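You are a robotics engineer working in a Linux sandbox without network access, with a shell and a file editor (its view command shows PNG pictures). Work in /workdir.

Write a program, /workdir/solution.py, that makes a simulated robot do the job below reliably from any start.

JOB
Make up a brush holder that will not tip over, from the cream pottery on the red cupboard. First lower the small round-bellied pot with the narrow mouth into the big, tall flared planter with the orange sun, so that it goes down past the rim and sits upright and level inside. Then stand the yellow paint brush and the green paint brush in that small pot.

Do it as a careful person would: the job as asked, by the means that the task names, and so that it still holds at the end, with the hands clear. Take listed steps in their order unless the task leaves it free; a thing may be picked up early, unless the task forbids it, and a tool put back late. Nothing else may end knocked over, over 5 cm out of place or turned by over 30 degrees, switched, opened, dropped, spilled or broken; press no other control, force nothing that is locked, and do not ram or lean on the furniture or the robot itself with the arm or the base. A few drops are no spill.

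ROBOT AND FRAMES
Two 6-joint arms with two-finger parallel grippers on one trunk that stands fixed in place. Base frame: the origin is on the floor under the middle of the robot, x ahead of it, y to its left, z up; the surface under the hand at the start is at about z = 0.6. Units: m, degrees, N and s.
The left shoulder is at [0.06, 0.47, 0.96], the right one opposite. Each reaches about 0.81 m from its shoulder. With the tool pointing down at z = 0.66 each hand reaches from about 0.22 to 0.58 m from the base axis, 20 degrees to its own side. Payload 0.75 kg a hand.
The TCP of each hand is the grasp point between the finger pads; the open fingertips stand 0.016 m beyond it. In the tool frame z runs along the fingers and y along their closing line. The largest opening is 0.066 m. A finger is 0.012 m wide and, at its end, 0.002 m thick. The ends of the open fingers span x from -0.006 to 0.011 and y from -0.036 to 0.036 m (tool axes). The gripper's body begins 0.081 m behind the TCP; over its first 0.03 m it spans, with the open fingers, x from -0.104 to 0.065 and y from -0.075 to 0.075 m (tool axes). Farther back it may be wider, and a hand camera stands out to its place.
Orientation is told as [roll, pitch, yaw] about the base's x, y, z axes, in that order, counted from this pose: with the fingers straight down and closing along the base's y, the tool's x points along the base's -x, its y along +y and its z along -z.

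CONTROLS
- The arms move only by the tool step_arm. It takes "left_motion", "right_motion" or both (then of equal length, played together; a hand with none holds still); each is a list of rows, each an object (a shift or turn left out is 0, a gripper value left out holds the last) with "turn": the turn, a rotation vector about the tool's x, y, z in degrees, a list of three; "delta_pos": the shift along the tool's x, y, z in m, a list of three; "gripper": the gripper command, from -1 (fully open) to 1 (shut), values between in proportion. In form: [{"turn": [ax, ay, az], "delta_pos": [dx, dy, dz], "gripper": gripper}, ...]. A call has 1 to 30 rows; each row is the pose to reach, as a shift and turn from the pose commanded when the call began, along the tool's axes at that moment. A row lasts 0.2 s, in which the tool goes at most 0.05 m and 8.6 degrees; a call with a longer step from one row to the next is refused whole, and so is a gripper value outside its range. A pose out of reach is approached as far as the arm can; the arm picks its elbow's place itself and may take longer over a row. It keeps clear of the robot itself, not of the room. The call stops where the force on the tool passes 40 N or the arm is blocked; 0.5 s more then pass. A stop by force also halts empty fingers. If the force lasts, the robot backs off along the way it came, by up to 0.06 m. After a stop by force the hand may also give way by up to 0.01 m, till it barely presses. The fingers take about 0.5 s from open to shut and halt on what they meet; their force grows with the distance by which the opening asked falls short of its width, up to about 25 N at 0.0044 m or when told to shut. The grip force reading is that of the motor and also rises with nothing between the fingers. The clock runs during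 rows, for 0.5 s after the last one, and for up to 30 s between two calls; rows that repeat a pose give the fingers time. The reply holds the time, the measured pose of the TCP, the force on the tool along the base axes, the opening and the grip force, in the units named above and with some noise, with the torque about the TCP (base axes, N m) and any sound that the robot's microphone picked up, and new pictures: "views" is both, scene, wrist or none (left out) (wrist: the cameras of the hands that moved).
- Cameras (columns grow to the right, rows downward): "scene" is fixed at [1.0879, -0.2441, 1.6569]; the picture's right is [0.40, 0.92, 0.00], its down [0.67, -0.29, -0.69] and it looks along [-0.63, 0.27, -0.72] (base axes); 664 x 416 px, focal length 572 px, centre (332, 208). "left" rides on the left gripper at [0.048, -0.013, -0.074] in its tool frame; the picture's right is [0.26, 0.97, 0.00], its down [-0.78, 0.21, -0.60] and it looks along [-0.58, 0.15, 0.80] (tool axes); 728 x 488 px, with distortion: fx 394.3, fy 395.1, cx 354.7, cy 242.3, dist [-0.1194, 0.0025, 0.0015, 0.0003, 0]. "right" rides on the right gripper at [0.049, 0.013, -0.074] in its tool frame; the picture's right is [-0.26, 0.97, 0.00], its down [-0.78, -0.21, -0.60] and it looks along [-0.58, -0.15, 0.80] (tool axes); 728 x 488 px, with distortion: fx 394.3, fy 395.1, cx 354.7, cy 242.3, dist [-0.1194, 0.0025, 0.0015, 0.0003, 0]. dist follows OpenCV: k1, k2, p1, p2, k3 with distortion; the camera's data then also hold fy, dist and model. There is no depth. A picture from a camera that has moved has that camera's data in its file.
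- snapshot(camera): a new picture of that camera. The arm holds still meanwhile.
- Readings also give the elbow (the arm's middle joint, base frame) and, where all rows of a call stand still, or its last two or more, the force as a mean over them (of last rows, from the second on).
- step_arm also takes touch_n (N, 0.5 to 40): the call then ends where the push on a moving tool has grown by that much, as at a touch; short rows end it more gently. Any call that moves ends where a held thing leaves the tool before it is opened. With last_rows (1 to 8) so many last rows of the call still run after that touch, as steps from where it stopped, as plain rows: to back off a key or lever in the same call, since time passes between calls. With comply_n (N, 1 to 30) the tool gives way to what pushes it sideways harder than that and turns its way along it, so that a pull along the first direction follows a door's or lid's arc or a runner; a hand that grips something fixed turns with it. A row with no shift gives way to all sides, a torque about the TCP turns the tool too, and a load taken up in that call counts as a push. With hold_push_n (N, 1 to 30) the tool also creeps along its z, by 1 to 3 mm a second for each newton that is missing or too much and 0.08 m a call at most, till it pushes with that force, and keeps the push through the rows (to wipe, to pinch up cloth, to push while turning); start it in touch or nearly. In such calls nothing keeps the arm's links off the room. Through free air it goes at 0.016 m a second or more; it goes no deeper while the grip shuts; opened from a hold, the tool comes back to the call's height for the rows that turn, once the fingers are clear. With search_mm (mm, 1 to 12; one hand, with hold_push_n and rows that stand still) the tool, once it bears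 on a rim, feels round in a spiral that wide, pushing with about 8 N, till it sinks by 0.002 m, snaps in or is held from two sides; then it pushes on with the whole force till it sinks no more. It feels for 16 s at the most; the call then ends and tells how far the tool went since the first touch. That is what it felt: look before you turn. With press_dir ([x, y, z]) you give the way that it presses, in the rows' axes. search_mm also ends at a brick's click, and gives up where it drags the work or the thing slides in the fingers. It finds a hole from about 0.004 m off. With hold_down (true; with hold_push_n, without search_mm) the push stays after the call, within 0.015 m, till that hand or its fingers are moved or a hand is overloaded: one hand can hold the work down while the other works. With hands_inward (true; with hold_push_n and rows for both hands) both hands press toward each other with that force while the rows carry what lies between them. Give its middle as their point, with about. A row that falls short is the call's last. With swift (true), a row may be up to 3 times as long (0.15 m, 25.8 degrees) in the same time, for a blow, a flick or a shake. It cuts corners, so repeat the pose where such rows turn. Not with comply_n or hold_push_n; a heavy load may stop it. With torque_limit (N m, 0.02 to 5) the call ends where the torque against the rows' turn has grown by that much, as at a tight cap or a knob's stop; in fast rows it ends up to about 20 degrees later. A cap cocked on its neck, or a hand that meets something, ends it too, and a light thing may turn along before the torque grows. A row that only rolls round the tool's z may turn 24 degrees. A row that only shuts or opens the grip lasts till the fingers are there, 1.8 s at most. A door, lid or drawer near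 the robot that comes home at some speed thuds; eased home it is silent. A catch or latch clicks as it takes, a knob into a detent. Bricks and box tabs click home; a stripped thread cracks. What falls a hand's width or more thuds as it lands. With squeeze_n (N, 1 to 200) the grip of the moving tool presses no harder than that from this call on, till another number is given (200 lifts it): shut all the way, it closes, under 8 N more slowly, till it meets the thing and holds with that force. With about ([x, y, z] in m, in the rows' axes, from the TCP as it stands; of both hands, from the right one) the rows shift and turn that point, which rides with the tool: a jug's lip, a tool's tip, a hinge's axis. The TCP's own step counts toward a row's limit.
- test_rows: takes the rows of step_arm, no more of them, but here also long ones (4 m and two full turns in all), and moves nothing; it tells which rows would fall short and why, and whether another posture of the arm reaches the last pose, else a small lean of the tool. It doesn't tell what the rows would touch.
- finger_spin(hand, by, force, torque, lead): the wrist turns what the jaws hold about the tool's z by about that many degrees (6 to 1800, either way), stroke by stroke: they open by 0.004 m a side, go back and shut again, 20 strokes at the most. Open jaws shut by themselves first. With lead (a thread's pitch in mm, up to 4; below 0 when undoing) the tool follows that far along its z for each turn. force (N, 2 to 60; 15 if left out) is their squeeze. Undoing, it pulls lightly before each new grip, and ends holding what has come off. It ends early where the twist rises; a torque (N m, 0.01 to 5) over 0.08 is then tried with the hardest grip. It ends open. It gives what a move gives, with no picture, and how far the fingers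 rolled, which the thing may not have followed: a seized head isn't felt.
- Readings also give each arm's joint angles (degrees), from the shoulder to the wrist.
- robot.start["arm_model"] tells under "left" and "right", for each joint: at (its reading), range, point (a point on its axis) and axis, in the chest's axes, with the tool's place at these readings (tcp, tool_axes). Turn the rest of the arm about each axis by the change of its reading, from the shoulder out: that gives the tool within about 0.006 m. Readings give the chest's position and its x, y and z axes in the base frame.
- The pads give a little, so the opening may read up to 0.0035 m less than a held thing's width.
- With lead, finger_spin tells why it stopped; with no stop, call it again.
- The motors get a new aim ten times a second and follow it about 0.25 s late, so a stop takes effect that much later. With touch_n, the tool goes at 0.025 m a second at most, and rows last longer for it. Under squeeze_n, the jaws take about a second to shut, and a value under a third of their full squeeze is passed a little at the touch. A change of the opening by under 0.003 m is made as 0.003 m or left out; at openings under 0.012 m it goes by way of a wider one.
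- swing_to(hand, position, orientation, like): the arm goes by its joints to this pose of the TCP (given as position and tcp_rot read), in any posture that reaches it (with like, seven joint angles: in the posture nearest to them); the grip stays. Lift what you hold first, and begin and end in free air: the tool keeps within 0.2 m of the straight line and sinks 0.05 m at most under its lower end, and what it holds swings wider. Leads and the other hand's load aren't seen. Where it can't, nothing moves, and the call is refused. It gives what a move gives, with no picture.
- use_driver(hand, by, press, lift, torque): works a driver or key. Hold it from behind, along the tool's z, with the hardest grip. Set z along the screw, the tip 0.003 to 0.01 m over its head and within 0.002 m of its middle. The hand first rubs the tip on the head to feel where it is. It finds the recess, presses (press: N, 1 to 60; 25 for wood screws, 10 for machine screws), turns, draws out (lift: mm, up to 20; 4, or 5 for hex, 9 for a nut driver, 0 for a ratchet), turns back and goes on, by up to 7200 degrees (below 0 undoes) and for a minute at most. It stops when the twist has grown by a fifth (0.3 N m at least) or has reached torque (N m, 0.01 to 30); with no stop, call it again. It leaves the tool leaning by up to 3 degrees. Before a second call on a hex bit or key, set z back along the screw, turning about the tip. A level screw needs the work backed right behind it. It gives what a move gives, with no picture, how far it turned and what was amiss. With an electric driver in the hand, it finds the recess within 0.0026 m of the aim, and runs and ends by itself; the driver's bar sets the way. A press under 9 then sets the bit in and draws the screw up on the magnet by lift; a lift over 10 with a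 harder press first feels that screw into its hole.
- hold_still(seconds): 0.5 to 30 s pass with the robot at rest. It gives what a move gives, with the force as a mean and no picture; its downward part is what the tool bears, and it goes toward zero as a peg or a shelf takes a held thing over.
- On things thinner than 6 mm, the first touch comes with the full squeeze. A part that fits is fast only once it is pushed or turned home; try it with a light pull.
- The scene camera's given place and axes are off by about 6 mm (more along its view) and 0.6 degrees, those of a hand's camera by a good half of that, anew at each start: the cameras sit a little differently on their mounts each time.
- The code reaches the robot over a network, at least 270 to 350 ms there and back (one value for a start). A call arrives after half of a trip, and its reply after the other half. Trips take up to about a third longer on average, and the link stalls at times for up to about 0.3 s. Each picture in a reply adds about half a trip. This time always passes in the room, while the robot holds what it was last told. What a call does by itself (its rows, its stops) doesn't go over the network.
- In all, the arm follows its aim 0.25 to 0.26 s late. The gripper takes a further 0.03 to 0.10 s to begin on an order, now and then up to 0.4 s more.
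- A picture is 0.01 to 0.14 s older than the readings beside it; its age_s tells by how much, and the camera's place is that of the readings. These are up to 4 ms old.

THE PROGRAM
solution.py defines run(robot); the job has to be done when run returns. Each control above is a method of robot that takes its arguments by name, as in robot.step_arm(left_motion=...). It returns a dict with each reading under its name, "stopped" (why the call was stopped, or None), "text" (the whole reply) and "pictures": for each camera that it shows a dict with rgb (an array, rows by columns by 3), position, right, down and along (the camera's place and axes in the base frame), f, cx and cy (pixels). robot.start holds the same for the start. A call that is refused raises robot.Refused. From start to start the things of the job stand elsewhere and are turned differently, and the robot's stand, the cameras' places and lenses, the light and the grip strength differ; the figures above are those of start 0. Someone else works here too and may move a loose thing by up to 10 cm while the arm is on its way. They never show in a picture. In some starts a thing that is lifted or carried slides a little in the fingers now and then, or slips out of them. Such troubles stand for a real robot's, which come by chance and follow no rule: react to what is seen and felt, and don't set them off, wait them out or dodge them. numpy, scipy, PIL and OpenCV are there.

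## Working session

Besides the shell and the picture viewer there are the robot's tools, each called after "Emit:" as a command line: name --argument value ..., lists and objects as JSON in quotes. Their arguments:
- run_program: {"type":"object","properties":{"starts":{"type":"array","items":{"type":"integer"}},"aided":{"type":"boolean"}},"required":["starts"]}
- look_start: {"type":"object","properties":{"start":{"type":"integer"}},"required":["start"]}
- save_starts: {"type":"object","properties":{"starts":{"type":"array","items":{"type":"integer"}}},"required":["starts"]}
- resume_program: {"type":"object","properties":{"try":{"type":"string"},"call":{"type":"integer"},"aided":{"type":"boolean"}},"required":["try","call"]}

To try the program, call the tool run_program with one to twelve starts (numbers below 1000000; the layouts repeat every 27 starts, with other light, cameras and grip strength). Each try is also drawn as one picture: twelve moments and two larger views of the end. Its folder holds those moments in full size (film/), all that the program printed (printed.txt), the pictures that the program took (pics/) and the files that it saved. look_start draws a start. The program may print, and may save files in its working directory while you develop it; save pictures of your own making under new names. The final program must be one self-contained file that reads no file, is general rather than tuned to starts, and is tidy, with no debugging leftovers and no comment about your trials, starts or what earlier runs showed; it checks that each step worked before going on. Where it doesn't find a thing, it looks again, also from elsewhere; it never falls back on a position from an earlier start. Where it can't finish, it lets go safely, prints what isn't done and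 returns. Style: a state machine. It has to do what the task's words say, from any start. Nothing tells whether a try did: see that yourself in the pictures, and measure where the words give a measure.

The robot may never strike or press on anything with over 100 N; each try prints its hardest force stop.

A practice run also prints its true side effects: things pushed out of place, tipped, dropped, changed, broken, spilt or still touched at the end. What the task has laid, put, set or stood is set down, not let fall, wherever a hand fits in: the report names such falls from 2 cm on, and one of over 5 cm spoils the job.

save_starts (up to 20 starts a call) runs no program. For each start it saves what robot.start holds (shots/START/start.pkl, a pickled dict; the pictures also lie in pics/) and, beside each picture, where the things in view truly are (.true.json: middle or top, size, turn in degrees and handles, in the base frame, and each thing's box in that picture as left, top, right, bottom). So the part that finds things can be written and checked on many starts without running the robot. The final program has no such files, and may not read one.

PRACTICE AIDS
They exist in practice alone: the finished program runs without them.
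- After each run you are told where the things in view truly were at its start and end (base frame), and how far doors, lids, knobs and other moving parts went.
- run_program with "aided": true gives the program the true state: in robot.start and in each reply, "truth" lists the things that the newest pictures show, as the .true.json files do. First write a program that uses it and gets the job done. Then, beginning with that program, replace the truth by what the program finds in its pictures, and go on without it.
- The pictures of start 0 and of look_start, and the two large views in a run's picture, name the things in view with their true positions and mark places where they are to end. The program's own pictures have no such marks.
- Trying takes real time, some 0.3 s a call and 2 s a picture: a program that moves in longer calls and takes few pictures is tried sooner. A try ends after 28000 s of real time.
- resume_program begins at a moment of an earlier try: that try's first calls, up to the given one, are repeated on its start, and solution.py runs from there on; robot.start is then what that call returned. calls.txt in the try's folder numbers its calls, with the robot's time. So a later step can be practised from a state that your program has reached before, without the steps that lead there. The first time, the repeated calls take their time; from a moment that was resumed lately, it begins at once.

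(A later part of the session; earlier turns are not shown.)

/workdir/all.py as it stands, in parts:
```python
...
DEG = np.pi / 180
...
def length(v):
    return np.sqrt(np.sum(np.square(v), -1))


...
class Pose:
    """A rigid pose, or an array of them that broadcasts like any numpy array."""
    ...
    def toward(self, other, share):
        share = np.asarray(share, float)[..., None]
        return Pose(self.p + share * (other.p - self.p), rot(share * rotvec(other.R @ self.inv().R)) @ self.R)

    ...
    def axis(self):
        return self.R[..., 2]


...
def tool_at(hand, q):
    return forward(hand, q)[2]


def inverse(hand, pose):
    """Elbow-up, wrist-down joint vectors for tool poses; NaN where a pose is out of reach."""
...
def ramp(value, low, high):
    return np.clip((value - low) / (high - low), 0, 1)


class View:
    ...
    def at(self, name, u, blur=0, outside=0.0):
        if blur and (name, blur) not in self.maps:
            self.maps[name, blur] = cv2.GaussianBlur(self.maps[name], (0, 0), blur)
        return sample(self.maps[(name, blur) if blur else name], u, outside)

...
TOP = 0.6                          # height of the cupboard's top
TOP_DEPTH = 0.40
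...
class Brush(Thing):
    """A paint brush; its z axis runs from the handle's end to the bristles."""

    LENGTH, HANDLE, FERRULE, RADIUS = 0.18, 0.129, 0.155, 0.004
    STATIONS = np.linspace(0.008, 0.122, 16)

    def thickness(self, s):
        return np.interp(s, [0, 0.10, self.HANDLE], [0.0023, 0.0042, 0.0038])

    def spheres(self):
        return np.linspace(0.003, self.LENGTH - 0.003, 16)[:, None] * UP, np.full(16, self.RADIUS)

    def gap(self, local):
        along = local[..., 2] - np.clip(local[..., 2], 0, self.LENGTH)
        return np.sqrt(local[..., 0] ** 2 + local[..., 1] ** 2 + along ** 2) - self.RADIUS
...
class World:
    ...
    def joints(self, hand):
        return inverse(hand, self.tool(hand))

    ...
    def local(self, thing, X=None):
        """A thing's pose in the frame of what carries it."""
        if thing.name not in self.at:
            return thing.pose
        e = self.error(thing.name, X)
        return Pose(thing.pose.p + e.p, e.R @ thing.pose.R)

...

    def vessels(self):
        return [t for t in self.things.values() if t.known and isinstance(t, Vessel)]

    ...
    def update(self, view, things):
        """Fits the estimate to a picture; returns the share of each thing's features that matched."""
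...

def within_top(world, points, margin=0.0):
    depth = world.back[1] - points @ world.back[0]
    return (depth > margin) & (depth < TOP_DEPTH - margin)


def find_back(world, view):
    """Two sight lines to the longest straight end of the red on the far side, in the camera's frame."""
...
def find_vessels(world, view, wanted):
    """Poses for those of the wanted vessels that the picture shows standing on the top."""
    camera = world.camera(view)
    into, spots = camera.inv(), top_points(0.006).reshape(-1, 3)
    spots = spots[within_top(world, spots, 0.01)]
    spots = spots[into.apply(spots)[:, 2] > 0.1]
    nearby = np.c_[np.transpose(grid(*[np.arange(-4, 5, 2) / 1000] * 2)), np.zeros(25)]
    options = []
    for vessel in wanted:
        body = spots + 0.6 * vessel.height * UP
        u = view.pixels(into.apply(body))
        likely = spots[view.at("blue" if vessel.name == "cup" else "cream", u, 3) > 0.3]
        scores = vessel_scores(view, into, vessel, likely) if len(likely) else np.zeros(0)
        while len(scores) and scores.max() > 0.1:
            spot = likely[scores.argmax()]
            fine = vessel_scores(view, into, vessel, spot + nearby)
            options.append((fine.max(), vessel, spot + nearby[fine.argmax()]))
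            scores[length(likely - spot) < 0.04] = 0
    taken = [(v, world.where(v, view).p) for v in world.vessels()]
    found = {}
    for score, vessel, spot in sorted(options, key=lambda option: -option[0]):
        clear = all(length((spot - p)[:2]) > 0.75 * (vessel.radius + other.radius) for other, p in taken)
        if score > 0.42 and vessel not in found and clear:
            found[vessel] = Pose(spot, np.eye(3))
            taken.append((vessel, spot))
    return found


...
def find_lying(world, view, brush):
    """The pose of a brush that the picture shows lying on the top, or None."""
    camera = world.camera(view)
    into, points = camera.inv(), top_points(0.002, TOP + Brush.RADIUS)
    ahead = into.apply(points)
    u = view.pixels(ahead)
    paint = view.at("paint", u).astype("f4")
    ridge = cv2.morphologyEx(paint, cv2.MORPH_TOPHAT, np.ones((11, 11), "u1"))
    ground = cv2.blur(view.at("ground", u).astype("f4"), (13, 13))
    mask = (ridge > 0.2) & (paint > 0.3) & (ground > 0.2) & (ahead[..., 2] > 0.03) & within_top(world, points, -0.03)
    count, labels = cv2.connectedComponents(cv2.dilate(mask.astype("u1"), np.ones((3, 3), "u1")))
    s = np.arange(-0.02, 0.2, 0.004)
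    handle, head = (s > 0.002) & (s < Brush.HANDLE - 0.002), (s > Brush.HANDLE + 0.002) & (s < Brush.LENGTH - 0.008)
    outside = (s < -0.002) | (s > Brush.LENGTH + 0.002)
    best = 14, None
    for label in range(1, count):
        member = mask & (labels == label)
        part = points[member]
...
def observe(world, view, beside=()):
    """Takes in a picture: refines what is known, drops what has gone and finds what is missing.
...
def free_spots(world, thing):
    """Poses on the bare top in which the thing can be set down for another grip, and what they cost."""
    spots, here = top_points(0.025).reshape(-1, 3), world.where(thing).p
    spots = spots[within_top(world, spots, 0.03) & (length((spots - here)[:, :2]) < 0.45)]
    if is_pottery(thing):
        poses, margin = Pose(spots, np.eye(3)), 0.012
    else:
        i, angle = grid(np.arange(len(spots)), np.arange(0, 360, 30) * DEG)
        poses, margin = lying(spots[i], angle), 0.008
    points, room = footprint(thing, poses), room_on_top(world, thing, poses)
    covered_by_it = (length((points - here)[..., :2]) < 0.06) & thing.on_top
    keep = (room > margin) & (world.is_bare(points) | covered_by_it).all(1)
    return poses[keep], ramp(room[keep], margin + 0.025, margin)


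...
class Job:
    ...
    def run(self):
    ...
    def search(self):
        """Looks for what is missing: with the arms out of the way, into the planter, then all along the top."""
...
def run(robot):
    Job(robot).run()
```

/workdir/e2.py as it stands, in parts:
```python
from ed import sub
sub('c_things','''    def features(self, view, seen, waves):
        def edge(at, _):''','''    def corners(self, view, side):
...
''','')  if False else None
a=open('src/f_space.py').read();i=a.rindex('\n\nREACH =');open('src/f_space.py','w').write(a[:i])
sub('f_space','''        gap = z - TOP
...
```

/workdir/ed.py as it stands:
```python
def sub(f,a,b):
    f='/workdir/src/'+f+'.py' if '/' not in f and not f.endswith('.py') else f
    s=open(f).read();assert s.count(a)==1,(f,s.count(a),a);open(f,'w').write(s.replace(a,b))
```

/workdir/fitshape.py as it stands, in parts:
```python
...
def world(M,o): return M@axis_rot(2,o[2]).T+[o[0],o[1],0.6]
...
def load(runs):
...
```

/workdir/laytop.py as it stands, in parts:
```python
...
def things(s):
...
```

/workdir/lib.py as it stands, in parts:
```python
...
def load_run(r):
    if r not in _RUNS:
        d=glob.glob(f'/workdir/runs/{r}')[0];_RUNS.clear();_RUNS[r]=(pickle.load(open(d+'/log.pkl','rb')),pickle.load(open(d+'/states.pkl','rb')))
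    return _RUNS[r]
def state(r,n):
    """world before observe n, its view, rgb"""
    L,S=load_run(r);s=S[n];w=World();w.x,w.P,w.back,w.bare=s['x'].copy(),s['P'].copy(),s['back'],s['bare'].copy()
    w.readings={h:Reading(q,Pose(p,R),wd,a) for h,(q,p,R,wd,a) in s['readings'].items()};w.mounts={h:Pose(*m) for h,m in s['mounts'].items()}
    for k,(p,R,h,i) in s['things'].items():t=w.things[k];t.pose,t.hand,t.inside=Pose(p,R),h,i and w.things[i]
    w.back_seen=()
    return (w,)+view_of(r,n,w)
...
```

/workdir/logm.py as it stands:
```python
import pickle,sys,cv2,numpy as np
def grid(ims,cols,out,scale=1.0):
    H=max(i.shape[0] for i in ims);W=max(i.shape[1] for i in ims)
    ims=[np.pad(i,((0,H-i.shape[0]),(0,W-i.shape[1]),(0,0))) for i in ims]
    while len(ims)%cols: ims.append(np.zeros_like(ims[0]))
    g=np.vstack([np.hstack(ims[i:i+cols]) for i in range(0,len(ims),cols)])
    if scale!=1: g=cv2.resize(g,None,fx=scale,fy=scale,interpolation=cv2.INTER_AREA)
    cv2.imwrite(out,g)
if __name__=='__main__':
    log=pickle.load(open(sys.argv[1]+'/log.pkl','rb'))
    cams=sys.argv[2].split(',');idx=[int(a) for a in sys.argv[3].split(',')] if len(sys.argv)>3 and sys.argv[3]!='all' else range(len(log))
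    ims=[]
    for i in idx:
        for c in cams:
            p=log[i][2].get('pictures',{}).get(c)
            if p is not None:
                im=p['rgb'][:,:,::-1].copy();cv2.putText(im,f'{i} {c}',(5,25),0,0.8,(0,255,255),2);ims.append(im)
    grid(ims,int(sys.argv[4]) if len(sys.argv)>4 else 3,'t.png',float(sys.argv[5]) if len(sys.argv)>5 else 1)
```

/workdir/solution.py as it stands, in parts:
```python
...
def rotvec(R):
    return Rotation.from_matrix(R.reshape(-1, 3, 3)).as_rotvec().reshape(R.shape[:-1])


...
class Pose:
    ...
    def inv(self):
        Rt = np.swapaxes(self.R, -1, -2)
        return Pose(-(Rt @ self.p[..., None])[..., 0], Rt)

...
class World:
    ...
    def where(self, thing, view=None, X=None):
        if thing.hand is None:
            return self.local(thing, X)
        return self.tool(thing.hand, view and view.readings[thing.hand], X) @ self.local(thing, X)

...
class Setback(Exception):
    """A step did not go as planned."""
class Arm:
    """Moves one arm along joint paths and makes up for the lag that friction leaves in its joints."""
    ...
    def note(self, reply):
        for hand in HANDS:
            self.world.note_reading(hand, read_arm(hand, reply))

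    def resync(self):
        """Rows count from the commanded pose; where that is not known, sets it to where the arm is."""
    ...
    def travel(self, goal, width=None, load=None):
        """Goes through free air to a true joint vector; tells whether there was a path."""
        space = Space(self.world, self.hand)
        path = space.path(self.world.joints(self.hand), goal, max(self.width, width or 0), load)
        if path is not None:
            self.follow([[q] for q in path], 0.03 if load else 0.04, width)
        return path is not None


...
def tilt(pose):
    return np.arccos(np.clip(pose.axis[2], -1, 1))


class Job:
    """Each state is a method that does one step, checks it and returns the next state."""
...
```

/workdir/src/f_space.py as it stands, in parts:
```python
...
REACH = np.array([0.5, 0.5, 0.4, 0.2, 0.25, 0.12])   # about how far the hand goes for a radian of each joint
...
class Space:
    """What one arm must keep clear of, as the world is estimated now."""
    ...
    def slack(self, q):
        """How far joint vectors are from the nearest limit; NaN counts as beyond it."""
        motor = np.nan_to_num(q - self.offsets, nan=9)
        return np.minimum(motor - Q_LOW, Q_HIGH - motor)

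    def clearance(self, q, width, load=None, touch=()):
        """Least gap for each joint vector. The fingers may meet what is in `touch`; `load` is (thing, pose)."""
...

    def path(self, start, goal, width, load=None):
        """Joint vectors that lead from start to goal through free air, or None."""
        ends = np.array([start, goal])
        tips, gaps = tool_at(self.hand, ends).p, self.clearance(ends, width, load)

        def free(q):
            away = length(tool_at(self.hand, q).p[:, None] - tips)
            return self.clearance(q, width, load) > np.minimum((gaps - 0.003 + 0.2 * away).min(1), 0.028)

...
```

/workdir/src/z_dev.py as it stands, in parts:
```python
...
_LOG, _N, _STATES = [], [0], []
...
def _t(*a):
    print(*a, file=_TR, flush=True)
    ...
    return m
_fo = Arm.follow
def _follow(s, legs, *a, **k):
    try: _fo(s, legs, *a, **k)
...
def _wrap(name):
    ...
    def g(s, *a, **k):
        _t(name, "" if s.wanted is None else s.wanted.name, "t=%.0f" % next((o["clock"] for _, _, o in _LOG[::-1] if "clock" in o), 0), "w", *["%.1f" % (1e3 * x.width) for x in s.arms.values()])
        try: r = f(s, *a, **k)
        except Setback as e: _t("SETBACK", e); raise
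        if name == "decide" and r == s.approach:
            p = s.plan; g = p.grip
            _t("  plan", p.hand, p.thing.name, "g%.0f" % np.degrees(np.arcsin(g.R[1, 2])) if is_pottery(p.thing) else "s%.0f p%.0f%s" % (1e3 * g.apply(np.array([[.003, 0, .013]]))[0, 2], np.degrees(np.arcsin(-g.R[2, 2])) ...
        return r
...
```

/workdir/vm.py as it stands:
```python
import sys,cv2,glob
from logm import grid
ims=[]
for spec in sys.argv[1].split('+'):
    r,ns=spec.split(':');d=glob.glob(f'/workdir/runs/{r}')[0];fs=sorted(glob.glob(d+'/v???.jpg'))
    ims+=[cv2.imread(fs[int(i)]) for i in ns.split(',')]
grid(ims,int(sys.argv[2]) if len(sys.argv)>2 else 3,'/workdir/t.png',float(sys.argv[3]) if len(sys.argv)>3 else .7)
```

View /workdir/t.png

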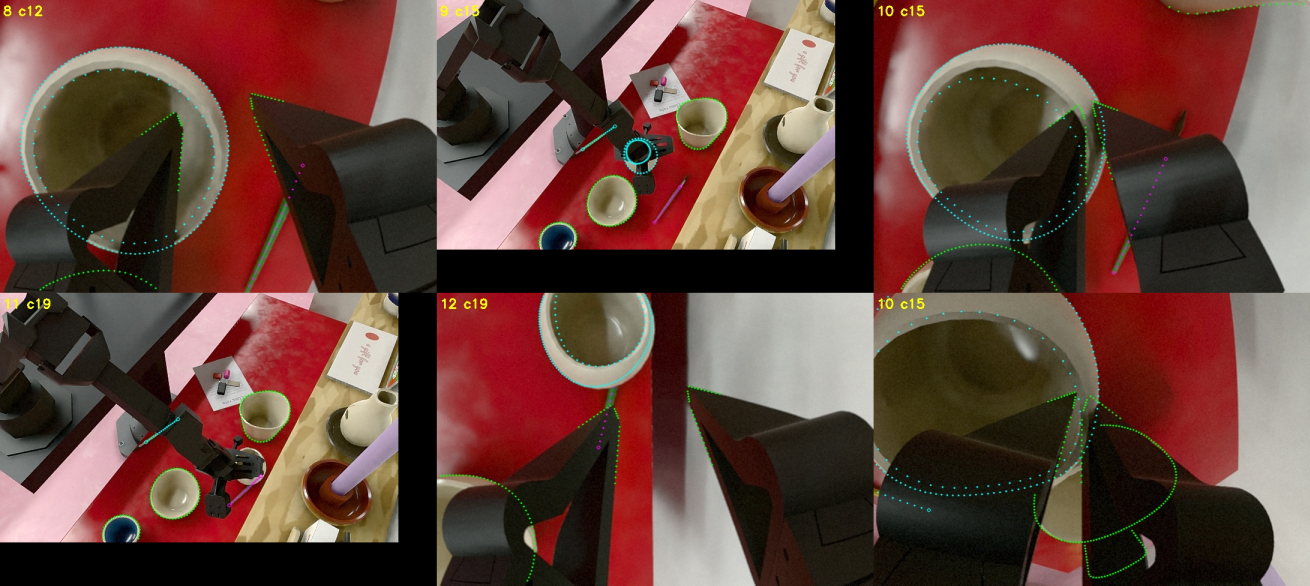

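```bash
cd /workdir && cp -r src old/src_v2 && python3 - <<'E'
from ed import sub
s=open('src/f_space.py').read()
i=s.index('    def path(self, start, goal')
s=s[:i]+'''    def hazard(self, q, load):
        """How much harm it would do to lose the load at these joint vectors: high up, near an edge, over pottery."""
        thing, pose = load[0], tool_at(self.hand, q) @ load[1]
        middle = pose.p + pose.axis * thing.height / 2
        harm = (middle[..., 2] - TOP) / 0.12 + 5 * ramp(self.world.inset(middle), 0.1, 0)
        for other, into in self.things:
            if isinstance(other, Vessel) and other.on_top:
                harm += 2 * ramp(length((middle @ into.R.T + into.p)[..., :2]) - other.radius, 0.06, 0)
        return harm + (15 * (1 - pose.axis[..., 2]) if isinstance(thing, Vessel) else 0)

    def waypoints(self, start, goal, spread):
        """Random joint vectors near the way between two others, drawn both by the joints and by the tool's pose."""
        random, count = self.world.random, 300
        shares = np.clip(random.uniform(-0.3, 1.3, (3, count, 1)), 0, 1)
        noise = spread * random.uniform(0.1, 1, (count, 1)) * random.standard_normal((count, 6))
        by_joints = start + shares[0] * (goal - start) + (noise * [18, 18, 18, 10, 18, 10] - [0, 7 * spread, 0, 0, 0, 0]) * DEG
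        a, b = tool_at(self.hand, start), tool_at(self.hand, goal)
        places = a.p + (b.p - a.p) * np.concatenate([shares[0], shares[0], shares[1]], 1) + 0.07 * noise[:, :3]
        by_tool = inverse(self.hand, Pose(places, a.toward(b, (shares[0] + shares[2])[:, 0] / 2).R))
        return random.permutation(np.vstack([by_joints, by_tool]))

    def path(self, start, goal, width, load=None):
        """Joint vectors that lead from start to goal through free air, or None."""
        ends = np.array([start, goal])
        tips, gaps = tool_at(self.hand, ends).p, self.clearance(ends, width, load)

        def free(q):
            away = length(tool_at(self.hand, q).p[:, None] - tips)
            return self.clearance(q, width, load) > np.minimum((gaps - 0.003 + 0.2 * away).min(1), 0.028)

        def passable(a, b):
            steps = int(np.abs((b - a) * REACH).sum() / 0.012) + 2
            return free(np.linspace(a, b, steps)).all()

        if not load and passable(start, goal):
            return [goal]
        for spread in (0.5, 1, 1.6):
            nodes = self.waypoints(start, goal, spread)
            nodes = nodes[self.slack(nodes).min(1) > 0]
            nodes = np.vstack([ends, nodes[free(nodes)][:160]])
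            costs = length((nodes[:, None] - nodes) * REACH)
            if load:
                harm = self.hazard(nodes, load)
                costs *= 0.3 + (harm[:, None] + harm + 4 * self.hazard((nodes[:, None] + nodes) / 2, load)) / 6
            costs += 0.06
            checked = set()
            for _ in range(300):
                before = dijkstra(costs, indices=1, return_predecessors=True)[1]
                if before[0] < 0:
                    break
                route = [0]
                while route[-1] != 1:
                    route.append(before[route[-1]])
                blocked = next((edge for edge in zip(route, route[1:])
                                if edge not in checked and not passable(*nodes[list(edge)])), None)
                if blocked is None:
                    return list(nodes[route[1:]])
                checked.update(zip(route, route[1:route.index(blocked[1])]))
                costs[blocked] = costs[blocked[::-1]] = 0
        return None
'''
open('src/f_space.py','w').write(s)
sub('d_world','''    def vessels(self):''','''    def inset(self, points):
        """How far points are inside the top's front and back edges."""
        depth = self.back[1] - points @ self.back[0]
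        return np.minimum(depth, TOP_DEPTH - depth)

    def vessels(self):''')
sub('e_find','''def within_top(world, points, margin=0.0):
    depth = world.back[1] - points @ world.back[0]
    return (depth > margin) & (depth < TOP_DEPTH - margin)


''','')
sub('e_find','spots[within_top(world, spots, 0.01)]','spots[world.inset(spots) > 0.01]')
sub('e_find','within_top(world, points, -0.03)','(world.inset(points) > -0.03)')
sub('g_plan','within_top(world, spots, 0.03)','(world.inset(spots) > 0.03)')
sub('g_plan','''    depth = world.back[1] - points @ world.back[0]
    room = np.minimum(depth, TOP_DEPTH - depth).min(1)
''','''    room = world.inset(points).min(1)
''')
sub('c_things','''    STATIONS = np.linspace(0.008, 0.122, 16)
''','''    STATIONS = np.linspace(0.008, 0.122, 16)
    height = LENGTH
''')
E
cat > t_path.py <<'E'
import sys,re
from lib import *
import importlib
for r in sys.argv[1:]:
    L,S=load_run(r);tr=open(glob.glob(f'runs/{r}')[0]+'/trace.txt').read().split('\n')
    for i,l in enumerate(tr):
        if l.startswith('carry') and re.match(r'  v\d+',tr[i-1]):
            n=int(tr[i-1].split()[0][1:]);nx=next(x for x in tr[i+1:] if x.startswith('    c') and x.split()[1] in 'lr' and not re.search(r'q \[ *-?\d+ +-[3-6]\d',x))
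            if 'left the tool' in nx: continue
            w,v,_=state(r,n);observe(w,v);th=next(t for t in w.things.values() if t.hand);h=th.hand
            goal=np.radians([float(x) for x in re.search(r'q \[([^\]]*)\]',nx).group(1).split()])+w.x[w.at[h,'joints']]
            sp=Space(w,h);load=(th,w.local(th));t0=time.time();p=sp.path(w.joints(h),goal,.006,load);dt=time.time()-t0
            if p is None: print(r,th.name,'NONE');continue
            q=np.array([w.joints(h)]+p);P=tool_at(h,q)@load[1];m=P.p+P.axis*th.height/2
            print(r,th.name[:3],'%.1fs'%dt,' '.join('(%d,%d,%d i%d t%d)'%(*(1e3*a),1e3*w.inset(a),np.degrees(np.arccos(z))) for a,z in zip(m,P.axis[:,2])))
E
python3 t_path.py 011_start25 011_start24 011_start20 011_start18
```

```text
011_start25 pot 0.1s (431,-253,663 i195 t12) (545,-294,732 i81 t19)
011_start25 pot 0.0s (558,-225,676 i70 t1) (450,-251,671 i177 t0)
011_start25 pot 0.8s (447,-250,676 i180 t0) (480,-201,787 i148 t0) (531,-99,792 i97 t1) (527,-72,768 i101 t1)
011_start25 yel 0.3s (260,-261,642 i31 t89) (392,-200,675 i162 t86) (515,-159,764 i113 t50) (526,-71,851 i103 t29) (505,-56,826 i124 t22)
011_start25 gre 0.1s (582,-278,642 i46 t90) (456,-233,643 i172 t91) (377,-203,631 i148 t90)
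011_start25 gre 0.0s (377,-201,649 i148 t96) (504,-161,738 i125 t105) (540,-88,827 i89 t11)
011_start25 gre 0.0s (547,-84,828 i82 t11) (544,-88,829 i85 t11)
011_start24 pot 0.1s (407,128,668 i199 t4) (416,167,721 i166 t5)
011_start24 pot 1.8s (482,166,672 i122 t5) (426,147,767 i175 t4) (350,333,784 i95 t0) (350,361,773 i74 t0)
011_start24 yel 0.3s (274,-4,640 i8 t89) (345,169,683 i182 t66) (326,298,828 i137 t27) (340,370,834 i76 t12)
011_start24 gre 0.1s (420,272,642 i91 t90) (435,184,667 i144 t89) (402,272,837 i104 t22) (367,374,826 i55 t12)
011_start20 pot 0.1s (382,-135,671 i164 t5) (349,-103,672 i131 t2) (299,-74,665 i81 t0)
011_start20 pot 0.4s (292,-70,666 i74 t5) (320,-80,723 i102 t4) (464,-37,803 i153 t7) (496,34,769 i120 t1)
011_start20 yel 0.3s (235,-135,640 i17 t90) (323,-76,684 i105 t89) (296,29,744 i78 t89) (465,45,826 i152 t22)
011_start20 gre 0.0s (551,-315,641 i68 t88) (515,-200,644 i103 t83) (510,17,829 i107 t11)
011_start18 pot 0.1s (458,177,669 i134 t3) (486,173,717 i117 t7) (408,194,799 i158 t8) (341,244,773 i173 t1)
011_start18 yel 0.2s (398,-31,644 i82 t90) (386,112,707 i172 t73) (402,191,835 i160 t48) (320,223,826 i198 t11)
011_start18 gre 0.2s (565,172,640 i55 t91) (497,141,661 i126 t103) (361,90,649 i140 t90) (352,77,633 i125 t90)
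011_start18 gre 0.1s (351,73,642 i121 t89) (349,157,826 i178 t42) (369,241,825 i148 t21)
```

```bash
cd /workdir && python3 - <<'E'
from ed import sub
sub('h_arm','0.03 if load else 0.04','0.02 if load else 0.04')
s=open('src/z_dev.py').read()
s=s.replace('''_fo = Arm.follow
''','''def _truth():
    o = next((o for _, _, o in _LOG[::-1] if o.get("pictures")), {})
    tr = o.get("truth") or []
    tr = tr.get("things", []) if isinstance(tr, dict) else tr
    out = []
    for t in tr:
        n = {"sun pinch pot": "pot", "sun planter": "pla", "paint brush": "br"}.get(t.get("name"))
        if n and "centre" in t: out.append(n + str(np.round(1e3 * np.array(t["centre"])).astype(int).tolist()).replace(" ", "") + "y%.0f" % t.get("yaw", 0))
    if out: _t("     TRUE", *sorted(set(out)))
_ti = Job.take_in
def _take_in(s, pictures):
    r = _ti(s, pictures); _truth(); return r
Job.take_in = _take_in
INJECT = {}   #INJ
_RNG = []
_se = Arm.send
def _send(s, commands, width=None, **o):
    th = next((t for t in s.world.things.values() if t.hand == s.hand), None)
    if not _RNG: _RNG.append(np.random.default_rng(int(abs(s.world.readings["left"].q.sum()) * 1e6)))
    if th is None or _STATE[0] != "carry" or len(commands) < 9 or INJECT.get(th.name, 0) <= 0: return _se(s, commands, width, **o)
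    INJECT[th.name] -= 1
    k = int(len(commands) * _RNG[0].uniform(*INJECT.get("range", (.1, .95))))
    a = max(k - 24, 0)
    if a: _se(s, commands[:a], width, **o)
    batch = np.array(commands[a:k + 4])
    steps = tool_at(s.hand, s.command).inv() @ tool_at(s.hand, batch)
    rows = [{"delta_pos": p.tolist(), "turn": turn.tolist()} for p, turn in zip(steps.p, rotvec(steps.R) / DEG)]
    rows[k - a]["gripper"] = 0.5
    r = s.robot.step_arm(**{s.hand + "_motion": rows}); s.note(r); s.command = batch[-1]
    if r["stopped"]: s.resync()
    P = s.world.where(th); _t("  INJECTED", th.name, k, "of", len(commands), 1e3 * (P.p + P.axis * th.height / 2), "t%.0f" % np.degrees(tilt(P)))
    _se(s, [s.command] * 2, 0)
    raise Setback("injected drop of " + th.name)
Arm.send = _send
_STATE = [None]
_fo = Arm.follow
''')
s=s.replace('''        _t(name, "" if''','''        _STATE[0] = name
        _t(name, "" if''')
open('src/z_dev.py','w').write(s)
E
cat > build.sh <<'E'
#!/bin/sh
# ./build.sh dev ['{"pot":3}'] | final
cd /workdir; if [ "$1" = final ]; then cat src/[a-y]_*.py > solution.py; else cat src/[a-z]_*.py > solution.py; [ -n "$2" ] && sed -i "s/^INJECT = {}   #INJ/INJECT = $2/" solution.py; fi; python3 -m py_compile solution.py && wc -l solution.py
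E
./build.sh dev '{"pot":3,"yellow":2,"green":2}'; grep -n "^INJECT" solution.py; python3 -c "
import pickle,glob
for r in ['003_start0','004_start7']:
    L=pickle.load(open(f'runs/{r}/log.pkl','rb'));o=L[0][2] if isinstance(L[0],tuple) else L[0]
    print(str(o.get('truth'))[:500])
"
```

```text
2151 solution.py
2099:INJECT = {"pot":3,"yellow":2,"green":2}
[{'name': 'sun pinch pot', 'centre': [0.449, 0.085, 0.641], 'size': [0.096, 0.091, 0.082], 'yaw': -53.0, 'tilt': 0, 'foot_top_z': [0.6, 0.682]}, {'name': 'sun planter', 'top': [0.351, 0.182, 0.607], 'size': [0.069, 0.069], 'yaw': -136.0}, {'name': 'paint brush', 'centre': [0.277, -0.013, 0.604], 'size': [0.18, 0.008, 0.008], 'yaw': -36.0, 'tilt': 0, 'foot_top_z': [0.6, 0.608]}, {'name': 'paint brush', 'centre': [0.54, 0.215, 0.604], 'size': [0.18, 0.008, 0.008], 'yaw': -57.0, 'tilt': 0, 'foot_to
[{'name': 'sun pinch pot', 'centre': [0.378, -0.057, 0.641], 'size': [0.096, 0.091, 0.082], 'yaw': -98.0, 'tilt': 0, 'foot_top_z': [0.6, 0.682]}, {'name': 'sun planter', 'top': [0.505, 0.166, 0.607], 'size': [0.069, 0.069], 'yaw': -55.0}, {'name': 'paint brush', 'centre': [0.261, -0.123, 0.604], 'size': [0.18, 0.008, 0.008], 'yaw': -94.0, 'tilt': 0, 'foot_top_z': [0.6, 0.608]}, {'name': 'sun cup', 'top': [0.378, -0.057, 0.607], 'size': [0.047, 0.047], 'yaw': -98.0}, {'name': 'paint brush', 'cent
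```

```bash
cd /workdir && python3 - <<'E'
from ed import sub
sub('z_dev','''"y%.0f" % t.get("yaw", 0))''','''"t%.0fy%.0f" % (t.get("tilt", 0), t.get("yaw", 0)))''')
E
./build.sh dev '{"pot":3,"yellow":2,"green":2}'
```

```text
2151 solution.py
```

Emit:
run_program --starts '[27,28,29,30,31,32]' --aided true

```text
start 27: the program ran to its end; ended at 181 s after 74 calls; force stops 2, the hardest at 40 N; side effects: sun cup tipped; picture: runs/012_start27/film.png
truly, at the start (base frame, m): sun pinch pot middle [0.449, 0.086, 0.641], turned -53.0 degrees; sun planter top [0.351, 0.182, 0.607], turned -136.0 degrees; paint brush middle [0.277, -0.013, 0.604], turned -36.0 degrees; paint brush middle [0.54, 0.215, 0.604], turned -57.0 degrees; envelope pack middle [0.499, 0.389, 1.024], turned -45.0 degrees; striped mug middle [0.403, 0.53, 1.051], turned -45.0 degrees; voucher stand middle [0.554, 0.451, 1.105], turned -45.0 degrees; saucer middle [0.654, 0.287, 1.03], turned -53.0 degrees; cream bud vase middle [0.654, 0.287, 1.078], turned -53.0 degrees; sun bowl middle [0.555, -0.019, 0.636], turned -65.0 degrees; doodled cup middle [0.623, -0.169, 0.635], turned -53.0 degrees; candle holder middle [0.735, 0.205, 1.039], turned -45.0 degrees; sun planter middle [0.351, 0.182, 0.657], turned -136.0 degrees; candle middle [0.735, 0.205, 1.135], turned -45.0 degrees
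truly, at the end (base frame, m): sun pinch pot middle [0.426, 0.06, 0.641], turned 25.0 degrees; paint brush middle [0.277, -0.013, 0.604], turned -36.0 degrees; paint brush middle [0.54, 0.215, 0.604], turned -57.0 degrees; striped mug middle [0.403, 0.53, 1.051], turned -45.0 degrees; envelope pack middle [0.499, 0.389, 1.024], turned -45.0 degrees; voucher stand middle [0.554, 0.451, 1.105], turned -45.0 degrees; cream bud vase middle [0.654, 0.287, 1.078], turned -53.0 degrees; saucer middle [0.654, 0.287, 1.03], turned -53.0 degrees
Setback: injected drop of pot
Setback: the pot is not between the fingers
Setback: the pot is not between the fingers
Setback: the left arm stopped in row 4 (left hand): the force on the tool passed its limit at 40 N (the readings are from after the stop); the commanded pose is now the measured one
Setback: the left arm stopped in row 11 (left hand): the force on the tool passed its limit at 40 N (the readings are from after the stop); the commanded pose is now the measured one
Setback: the pot is not between the fingers
Not done: the small pot does not sit level in the planter; the yellow brush does not stand in the pot; the green brush does not stand in the pot

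start 28: the program ran to its end; ended at 120 s after 45 calls; force stops 0; side effects: sun cup tipped; picture: runs/012_start28/film.png
truly, at the start (base frame, m): sun pinch pot middle [0.395, 0.147, 0.641], turned -165.0 degrees; sun planter top [0.348, 0.327, 0.607], turned -126.0 degrees; paint brush middle [0.285, 0.026, 0.604], turned -24.0 degrees; paint brush middle [0.484, 0.205, 0.604], turned 131.0 degrees; envelope pack middle [0.464, 0.424, 1.024], turned -45.0 degrees; striped mug middle [0.368, 0.566, 1.051], turned -45.0 degrees; voucher stand middle [0.519, 0.487, 1.105], turned -45.0 degrees; saucer middle [0.618, 0.322, 1.03], turned -53.0 degrees; cream bud vase middle [0.618, 0.322, 1.078], turned -53.0 degrees; glazed vase middle [0.254, 0.679, 1.086], turned 88.0 degrees; sun planter middle [0.348, 0.327, 0.657], turned -126.0 degrees; sun bowl middle [0.52, 0.017, 0.636], turned -65.0 degrees; candle holder middle [0.7, 0.241, 1.039], turned -45.0 degrees; candle middle [0.7, 0.241, 1.135], turned -45.0 degrees
truly, at the end (base frame, m): sun pinch pot middle [0.483, 0.152, 0.641], turned -138.0 degrees; sun planter top [0.348, 0.327, 0.607], turned -126.0 degrees; paint brush middle [0.285, 0.026, 0.604], turned -24.0 degrees; sun cup top [0.461, 0.176, 0.63], turned -138.0 degrees; paint brush middle [0.492, 0.203, 0.604], turned 132.0 degrees; envelope pack middle [0.464, 0.424, 1.024], turned -45.0 degrees; striped mug middle [0.368, 0.566, 1.051], turned -45.0 degrees; voucher stand middle [0.519, 0.487, 1.105], turned -45.0 degrees; glazed vase middle [0.254, 0.679, 1.086], turned 88.0 degrees; cream bud vase middle [0.618, 0.322, 1.078], turned -53.0 degrees; saucer middle [0.618, 0.322, 1.03], turned -53.0 degrees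; candle middle [0.7, 0.241, 1.135], turned -45.0 degrees; candle holder middle [0.7, 0.241, 1.039], turned -45.0 degrees; sun planter middle [0.348, 0.327, 0.657], turned -126.0 degrees
truly, parts that move: red cupboard right door turns from 0 (shut) to 110 (open) degrees: 0 at the start, 0 to 0 on the way, 0 at the end
Setback: injected drop of pot
Not done: the small pot does not sit level in the planter; the yellow brush does not stand in the pot; the green brush does not stand in the pot

start 29: the program ran to its end; ended at 161 s after 69 calls; force stops 3, the hardest at 43 N; side effects: sun cup tipped; picture: runs/012_start29/film.png
truly, at the start (base frame, m): sun pinch pot middle [0.413, 0.121, 0.641], turned -53.0 degrees; sun planter top [0.33, 0.241, 0.607], turned -53.0 degrees; paint brush middle [0.378, -0.08, 0.604], turned 164.0 degrees; sun cup top [0.413, 0.121, 0.607], turned -53.0 degrees; paint brush middle [0.508, 0.267, 0.604], turned -72.0 degrees; envelope pack middle [0.464, 0.424, 1.024], turned -45.0 degrees; voucher stand middle [0.519, 0.487, 1.105], turned -45.0 degrees; striped mug middle [0.368, 0.565, 1.051], turned -45.0 degrees; saucer middle [0.618, 0.322, 1.03], turned -53.0 degrees; cream bud vase middle [0.618, 0.322, 1.078], turned -53.0 degrees; sun bowl middle [0.52, 0.017, 0.636], turned -65.0 degrees; candle holder middle [0.7, 0.24, 1.039], turned -45.0 degrees; sun planter middle [0.33, 0.241, 0.657], turned -53.0 degrees; candle middle [0.7, 0.24, 1.135], turned -45.0 degrees; glazed vase middle [0.255, 0.679, 1.086], turned 88.0 degrees; doodled cup middle [0.587, -0.134, 0.635], turned -53.0 degrees
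truly, at the end (base frame, m): sun pinch pot middle [0.505, 0.132, 0.641], turned -62.0 degrees; sun planter top [0.33, 0.241, 0.607], turned -53.0 degrees; paint brush middle [0.378, -0.08, 0.604], turned 164.0 degrees; sun cup top [0.475, 0.142, 0.63], turned -62.0 degrees; paint brush middle [0.508, 0.267, 0.604], turned -72.0 degrees; envelope pack middle [0.464, 0.424, 1.024], turned -45.0 degrees; striped mug middle [0.368, 0.565, 1.051], turned -45.0 degrees; voucher stand middle [0.519, 0.487, 1.105], turned -45.0 degrees; glazed vase middle [0.255, 0.679, 1.086], turned 88.0 degrees; cream bud vase middle [0.618, 0.322, 1.078], turned -53.0 degrees; saucer middle [0.618, 0.322, 1.03], turned -53.0 degrees
Setback: injected drop of pot
Setback: the left arm stopped in row 4 (left hand): the force on the tool passed its limit at 40 N (the readings are from after the stop); the commanded pose is now the measured one
Setback: the left arm stopped in row 4 (left hand): the force on the tool passed its limit at 43 N (the readings are from after the stop); the commanded pose is now the measured one
Setback: the left arm stopped in row 3 (left hand): the force on the tool passed its limit at 40 N (the readings are from after the stop); the commanded pose is now the measured one
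Not done: the small pot does not sit level in the planter; the yellow brush does not stand in the pot; the green brush does not stand in the pot

start 30: the program ran to its end; ended at 136 s after 56 calls; force stops 1, the hardest at 47 N; side effects: sun cup tipped; picture: runs/012_start30/film.png
truly, at the start (base frame, m): sun pinch pot middle [0.409, -0.231, 0.641], turned -104.0 degrees; sun planter top [0.464, -0.052, 0.607], turned -67.0 degrees; paint brush middle [0.237, -0.264, 0.604], turned -96.0 degrees; paint brush middle [0.518, -0.356, 0.604], turned 90.0 degrees; terracotta cup middle [0.625, -0.608, 1.054], turned -98.0 degrees; card pack middle [0.662, -0.493, 1.059], turned -90.0 degrees; card holder middle [0.661, -0.493, 1.072], turned -90.0 degrees; candle holder middle [0.665, -0.375, 1.039], turned -90.0 degrees; key bunch middle [0.295, 0.036, 0.61], turned -70.0 degrees; sun planter middle [0.464, -0.052, 0.657], turned -67.0 degrees; rota sheet middle [0.283, 0.037, 0.601], its own corners [[0.249, 0.165, 0.601], [0.152, 0.038, 0.6], [0.318, -0.09, 0.605], [0.415, 0.037, 0.6]], 100% lying open; envelope pack middle [0.628, -0.078, 1.024], turned -90.0 degrees; saucer middle [0.665, -0.259, 1.03], turned -98.0 degrees; cream bud vase middle [0.665, -0.259, 1.078], turned -98.0 degrees; sun bowl middle [0.379, -0.406, 0.636], turned -110.0 degrees; doodled cup middle [0.32, -0.56, 0.635], turned -98.0 degrees
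truly, at the end (base frame, m): sun pinch pot middle [0.243, -0.143, 0.641], turned 9.0 degrees; sun planter top [0.464, -0.052, 0.607], turned -67.0 degrees; paint brush middle [0.237, -0.267, 0.604], turned -97.0 degrees; sun cup top [0.263, -0.118, 0.63], turned 9.0 degrees; paint brush middle [0.518, -0.356, 0.604], turned 90.0 degrees; glazed pinch pot middle [0.66, 0.37, 1.051], turned -171.0 degrees; candle holder middle [0.665, -0.375, 1.039], turned -90.0 degrees; cream bud vase middle [0.665, -0.259, 1.078], turned -98.0 degrees; saucer middle [0.665, -0.259, 1.03], turned -98.0 degrees; glazed vase middle [0.66, 0.25, 1.086], turned 43.0 degrees; glazed beaker middle [0.66, 0.48, 1.066], turned -143.0 degrees; card pack middle [0.662, -0.493, 1.059], turned -90.0 degrees; card holder middle [0.661, -0.493, 1.072], turned -90.0 degrees; terracotta cup middle [0.625, -0.608, 1.054], turned -98.0 degrees
Setback: injected drop of pot
Setback: the pot is not between the fingers
Setback: the right arm stopped in row 7 (right hand): the force on the tool passed its limit at 47 N (the readings are from after the stop); the commanded pose is now the measured one
Not done: the small pot does not sit level in the planter; the yellow brush does not stand in the pot; the green brush does not stand in the pot

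start 31: the program ran to its end; ended at 140 s after 50 calls; force stops 0; side effects: sun cup tipped; picture: runs/012_start31/film.png
truly, at the start (base frame, m): sun pinch pot middle [0.449, 0.085, 0.641], turned -53.0 degrees; sun planter top [0.365, 0.205, 0.607], turned -53.0 degrees; paint brush middle [0.378, -0.076, 0.604], turned 153.0 degrees; sun cup top [0.449, 0.085, 0.607], turned -53.0 degrees; paint brush middle [0.483, 0.268, 0.604], turned 140.0 degrees; envelope pack middle [0.499, 0.389, 1.024], turned -45.0 degrees; saucer middle [0.654, 0.287, 1.03], turned -53.0 degrees; voucher stand middle [0.554, 0.451, 1.105], turned -45.0 degrees; cream bud vase middle [0.654, 0.287, 1.078], turned -53.0 degrees; striped mug middle [0.403, 0.53, 1.051], turned -45.0 degrees; candle holder middle [0.736, 0.205, 1.039], turned -45.0 degrees; sun planter middle [0.365, 0.205, 0.657], turned -53.0 degrees; sun bowl middle [0.555, -0.019, 0.636], turned -65.0 degrees; card holder middle [0.816, 0.119, 1.072], turned -45.0 degrees
truly, at the end (base frame, m): sun pinch pot middle [0.537, 0.116, 0.641], turned -84.0 degrees; paint brush middle [0.378, -0.076, 0.604], turned 153.0 degrees; sun cup top [0.505, 0.112, 0.63], turned -84.0 degrees; paint brush middle [0.483, 0.268, 0.604], turned 140.0 degrees; striped mug middle [0.403, 0.53, 1.051], turned -45.0 degrees; envelope pack middle [0.499, 0.389, 1.024], turned -45.0 degrees; voucher stand middle [0.554, 0.451, 1.105], turned -45.0 degrees; cream bud vase middle [0.654, 0.287, 1.078], turned -53.0 degrees; saucer middle [0.654, 0.287, 1.03], turned -53.0 degrees
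truly, parts that move: red cupboard right door turns from 0 (shut) to 110 (open) degrees: 0 at the start, 0 to 0 on the way, 0 at the end
Setback: injected drop of pot
Not done: the small pot does not sit level in the planter; the yellow brush does not stand in the pot; the green brush does not stand in the pot

start 32: the program ran to its end; ended at 191 s after 76 calls; force stops 2, the hardest at 45 N; side effects: sun cup tipped; picture: runs/012_start32/film.png
truly, at the start (base frame, m): sun pinch pot middle [0.351, -0.194, 0.641], turned -168.0 degrees; sun planter top [0.465, 0.008, 0.607], turned -170.0 degrees; paint brush middle [0.265, -0.209, 0.604], turned -98.0 degrees; paint brush middle [0.503, -0.306, 0.604], turned 99.0 degrees; sun bowl middle [0.379, -0.356, 0.636], turned -110.0 degrees; sun planter middle [0.465, 0.008, 0.657], turned -170.0 degrees; key bunch middle [0.295, 0.086, 0.61], turned -70.0 degrees; rota sheet middle [0.283, 0.087, 0.601], its own corners [[0.249, 0.215, 0.601], [0.152, 0.088, 0.6], [0.318, -0.04, 0.605], [0.415, 0.087, 0.6]], 100% lying open; doodled cup middle [0.32, -0.51, 0.635], turned -98.0 degrees; candle holder middle [0.665, -0.325, 1.039], turned -90.0 degrees; envelope pack middle [0.628, -0.028, 1.024], turned -90.0 degrees; saucer middle [0.665, -0.21, 1.03], turned -98.0 degrees; cream bud vase middle [0.665, -0.21, 1.078], turned -98.0 degrees; striped mug middle [0.66, 0.14, 1.051], turned -90.0 degrees
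truly, at the end (base frame, m): sun pinch pot middle [0.316, -0.044, 0.641], turned -156.0 degrees; sun planter top [0.465, 0.008, 0.607], turned -170.0 degrees; paint brush middle [0.265, -0.209, 0.604], turned -98.0 degrees; sun cup top [0.335, -0.069, 0.629], turned -156.0 degrees; paint brush middle [0.503, -0.306, 0.604], turned 99.0 degrees; candle middle [0.665, -0.325, 1.135], turned -90.0 degrees; candle holder middle [0.665, -0.325, 1.039], turned -90.0 degrees; glazed vase middle [0.66, 0.3, 1.086], turned 43.0 degrees; glazed pinch pot middle [0.66, 0.42, 1.051], turned -171.0 degrees; card holder middle [0.661, -0.444, 1.072], turned -90.0 degrees; cream bud vase middle [0.665, -0.21, 1.078], turned -98.0 degrees; saucer middle [0.665, -0.21, 1.03], turned -98.0 degrees
Setback: injected drop of pot
Setback: injected drop of pot
Setback: the left arm stopped in row 4 (left hand): the force on the tool passed its limit at 45 N (the readings are from after the stop); the commanded pose is now the measured one
Setback: the left arm stopped in row 9 (left hand): the force on the tool passed its limit at 40 N (the readings are from after the stop); the commanded pose is now the measured one
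Setback: the fingers missed the pot
Not done: the small pot does not sit level in the planter; the yellow brush does not stand in the pot; the green brush does not stand in the pot
```

```bash
cd /workdir && for s in 27 28 29 30 31 32; do grep -A12 INJECTED runs/012_start$s/trace.txt | grep -E 'INJ|TRUE|  v[0-9]+ [lr]' | cut -c1-130 | head -7; done; python3 - <<'E'
import re,subprocess
specs=[]
for s in (27,28,29,30,31,32):
    tr=open(f'/workdir/runs/012_start{s}/trace.txt').read().split('INJECTED')[-1]
    v=re.findall(r'\n  v(\d+) ',tr)
    specs.append(f'012_start{s}:{v[0]},{v[1]},{v[3]}')
subprocess.run(['python3','vm.py','+'.join(specs),'3','.55'])
E
```

```text
  INJECTED pot 13 of 20 [375.7 160.9 786.8] t5
  v12 l pot[489,64,600] pla[347,186,600] yel[274,-7,604]t90y-36 gre[534,218,604]t90y-57 pot9/133 pla42/42 gre18/18
     TRUE br[277,-13,604]t0y-36 br[540,215,604]t0y-57 pla[349,184,657]t0y-135 pot[488,65,641]t70y-8
  v14 l pot[491,64,600] pla[347,186,600] yel[274,-7,604]t90y-36 gre[534,218,604]t90y-57 pot17/143
  INJECTED pot 9 of 23 [405.9 208.5 802.7] t10
  v12 l pot[507,121,600] pla[343,323,600] yel[284,26,604]t90y-24 gre[479,204,604]t90y131 pot10/145 pla13/29 gre6/13
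     TRUE br[285,26,604]t0y-24 br[492,203,604]t0y132 pla[348,327,657]t0y-126 pot[483,152,641]t70y-138
  v14 l pot? pla[344,324,600] yel[284,26,604]t90y-24 gre[479,204,604]t90y131 yel0/4 gre0/1
  INJECTED pot 4 of 17 [463.3 154.5 797.9] t17
  v16 l pot? pla[330,245,600] yel[380,-72,604]t90y164 gre[508,271,604]t90y-72 gre9/9
     TRUE br[378,-80,604]t0y164 br[508,267,604]t0y-72 pla[330,241,657]t0y-53 pot[504,132,641]t70y-57
  v18 l pot[501,139,600] pla[330,245,600] yel[379,-72,604]t90y164 gre[507,271,604]t90y-72 pot27/90 pla59/59 yel18/18 gre17/18
     TRUE br[378,-80,604]t0y164 br[508,267,604]t0y-72 pot[504,132,641]t70y-57
  INJECTED pot 15 of 19 [458.  -61.1 772.1] t0
  v12 r pot[235,-125,600] pla[459,-57,600] yel[233,-267,604]t90y-97 gre[512,-358,604]t90y90 pla71/98 gre0/18
     TRUE br[237,-264,604]t0y-96 br[518,-356,604]t0y90 pla[464,-52,657]t0y-67 pot[241,-123,641]t70y9
  v14 r pot[235,-125,600] pla[459,-57,600] yel[234,-268,604]t90y-97 gre[513,-358,604]t90y90 pot52/188 pla12/71 yel9/9
  INJECTED pot 3 of 20 [478.2  99.7 791.1] t17
  v12 l pot? pla[366,207,600] yel[379,-73,604]t90y153 gre[483,269,604]t90y140 yel0/12
     TRUE br[378,-76,604]t0y153 br[483,268,604]t0y140 pla[365,205,657]t0y-53 pot[537,116,641]t70y-84
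  v14 l pot? pla[369,206,600] yel[382,-74,604]t90y153 gre[486,269,604]t90y140 pla72/80 yel18/18 gre18/18
     TRUE br[378,-76,604]t0y153 br[483,268,604]t0y140 pot[537,116,641]t70y-84
  INJECTED pot 8 of 32 [273.   -4.2 710.6] t3
  v12 r pot? pla[458,0,600] yel[259,-216,604]t90y-98 gre[495,-312,604]t90y99 pla36/113 yel4/16
     TRUE br[265,-209,604]t0y-98 br[503,-306,604]t0y99 pla[465,8,657]t0y-170 pot[316,-65,641]t0y-179
  v14 l pot[312,-74,600] pla[458,0,600] yel[259,-216,604]t90y-98 gre[495,-312,604]t90y99 pot82/105 pla17/71 yel14/14 gre0/18
     TRUE br[265,-209,604]t0y-98 br[503,-306,604]t0y99 pot[316,-65,641]t0y-179
  INJECTED pot 9 of 20 [408.1 -67.8 810. ] t7
  v21 l pot[266,17,600] pla[461,-1,600] yel[261,-216,604]t90y-98 gre[496,-313,603]t90y99 pla9/22 gre18/18
```

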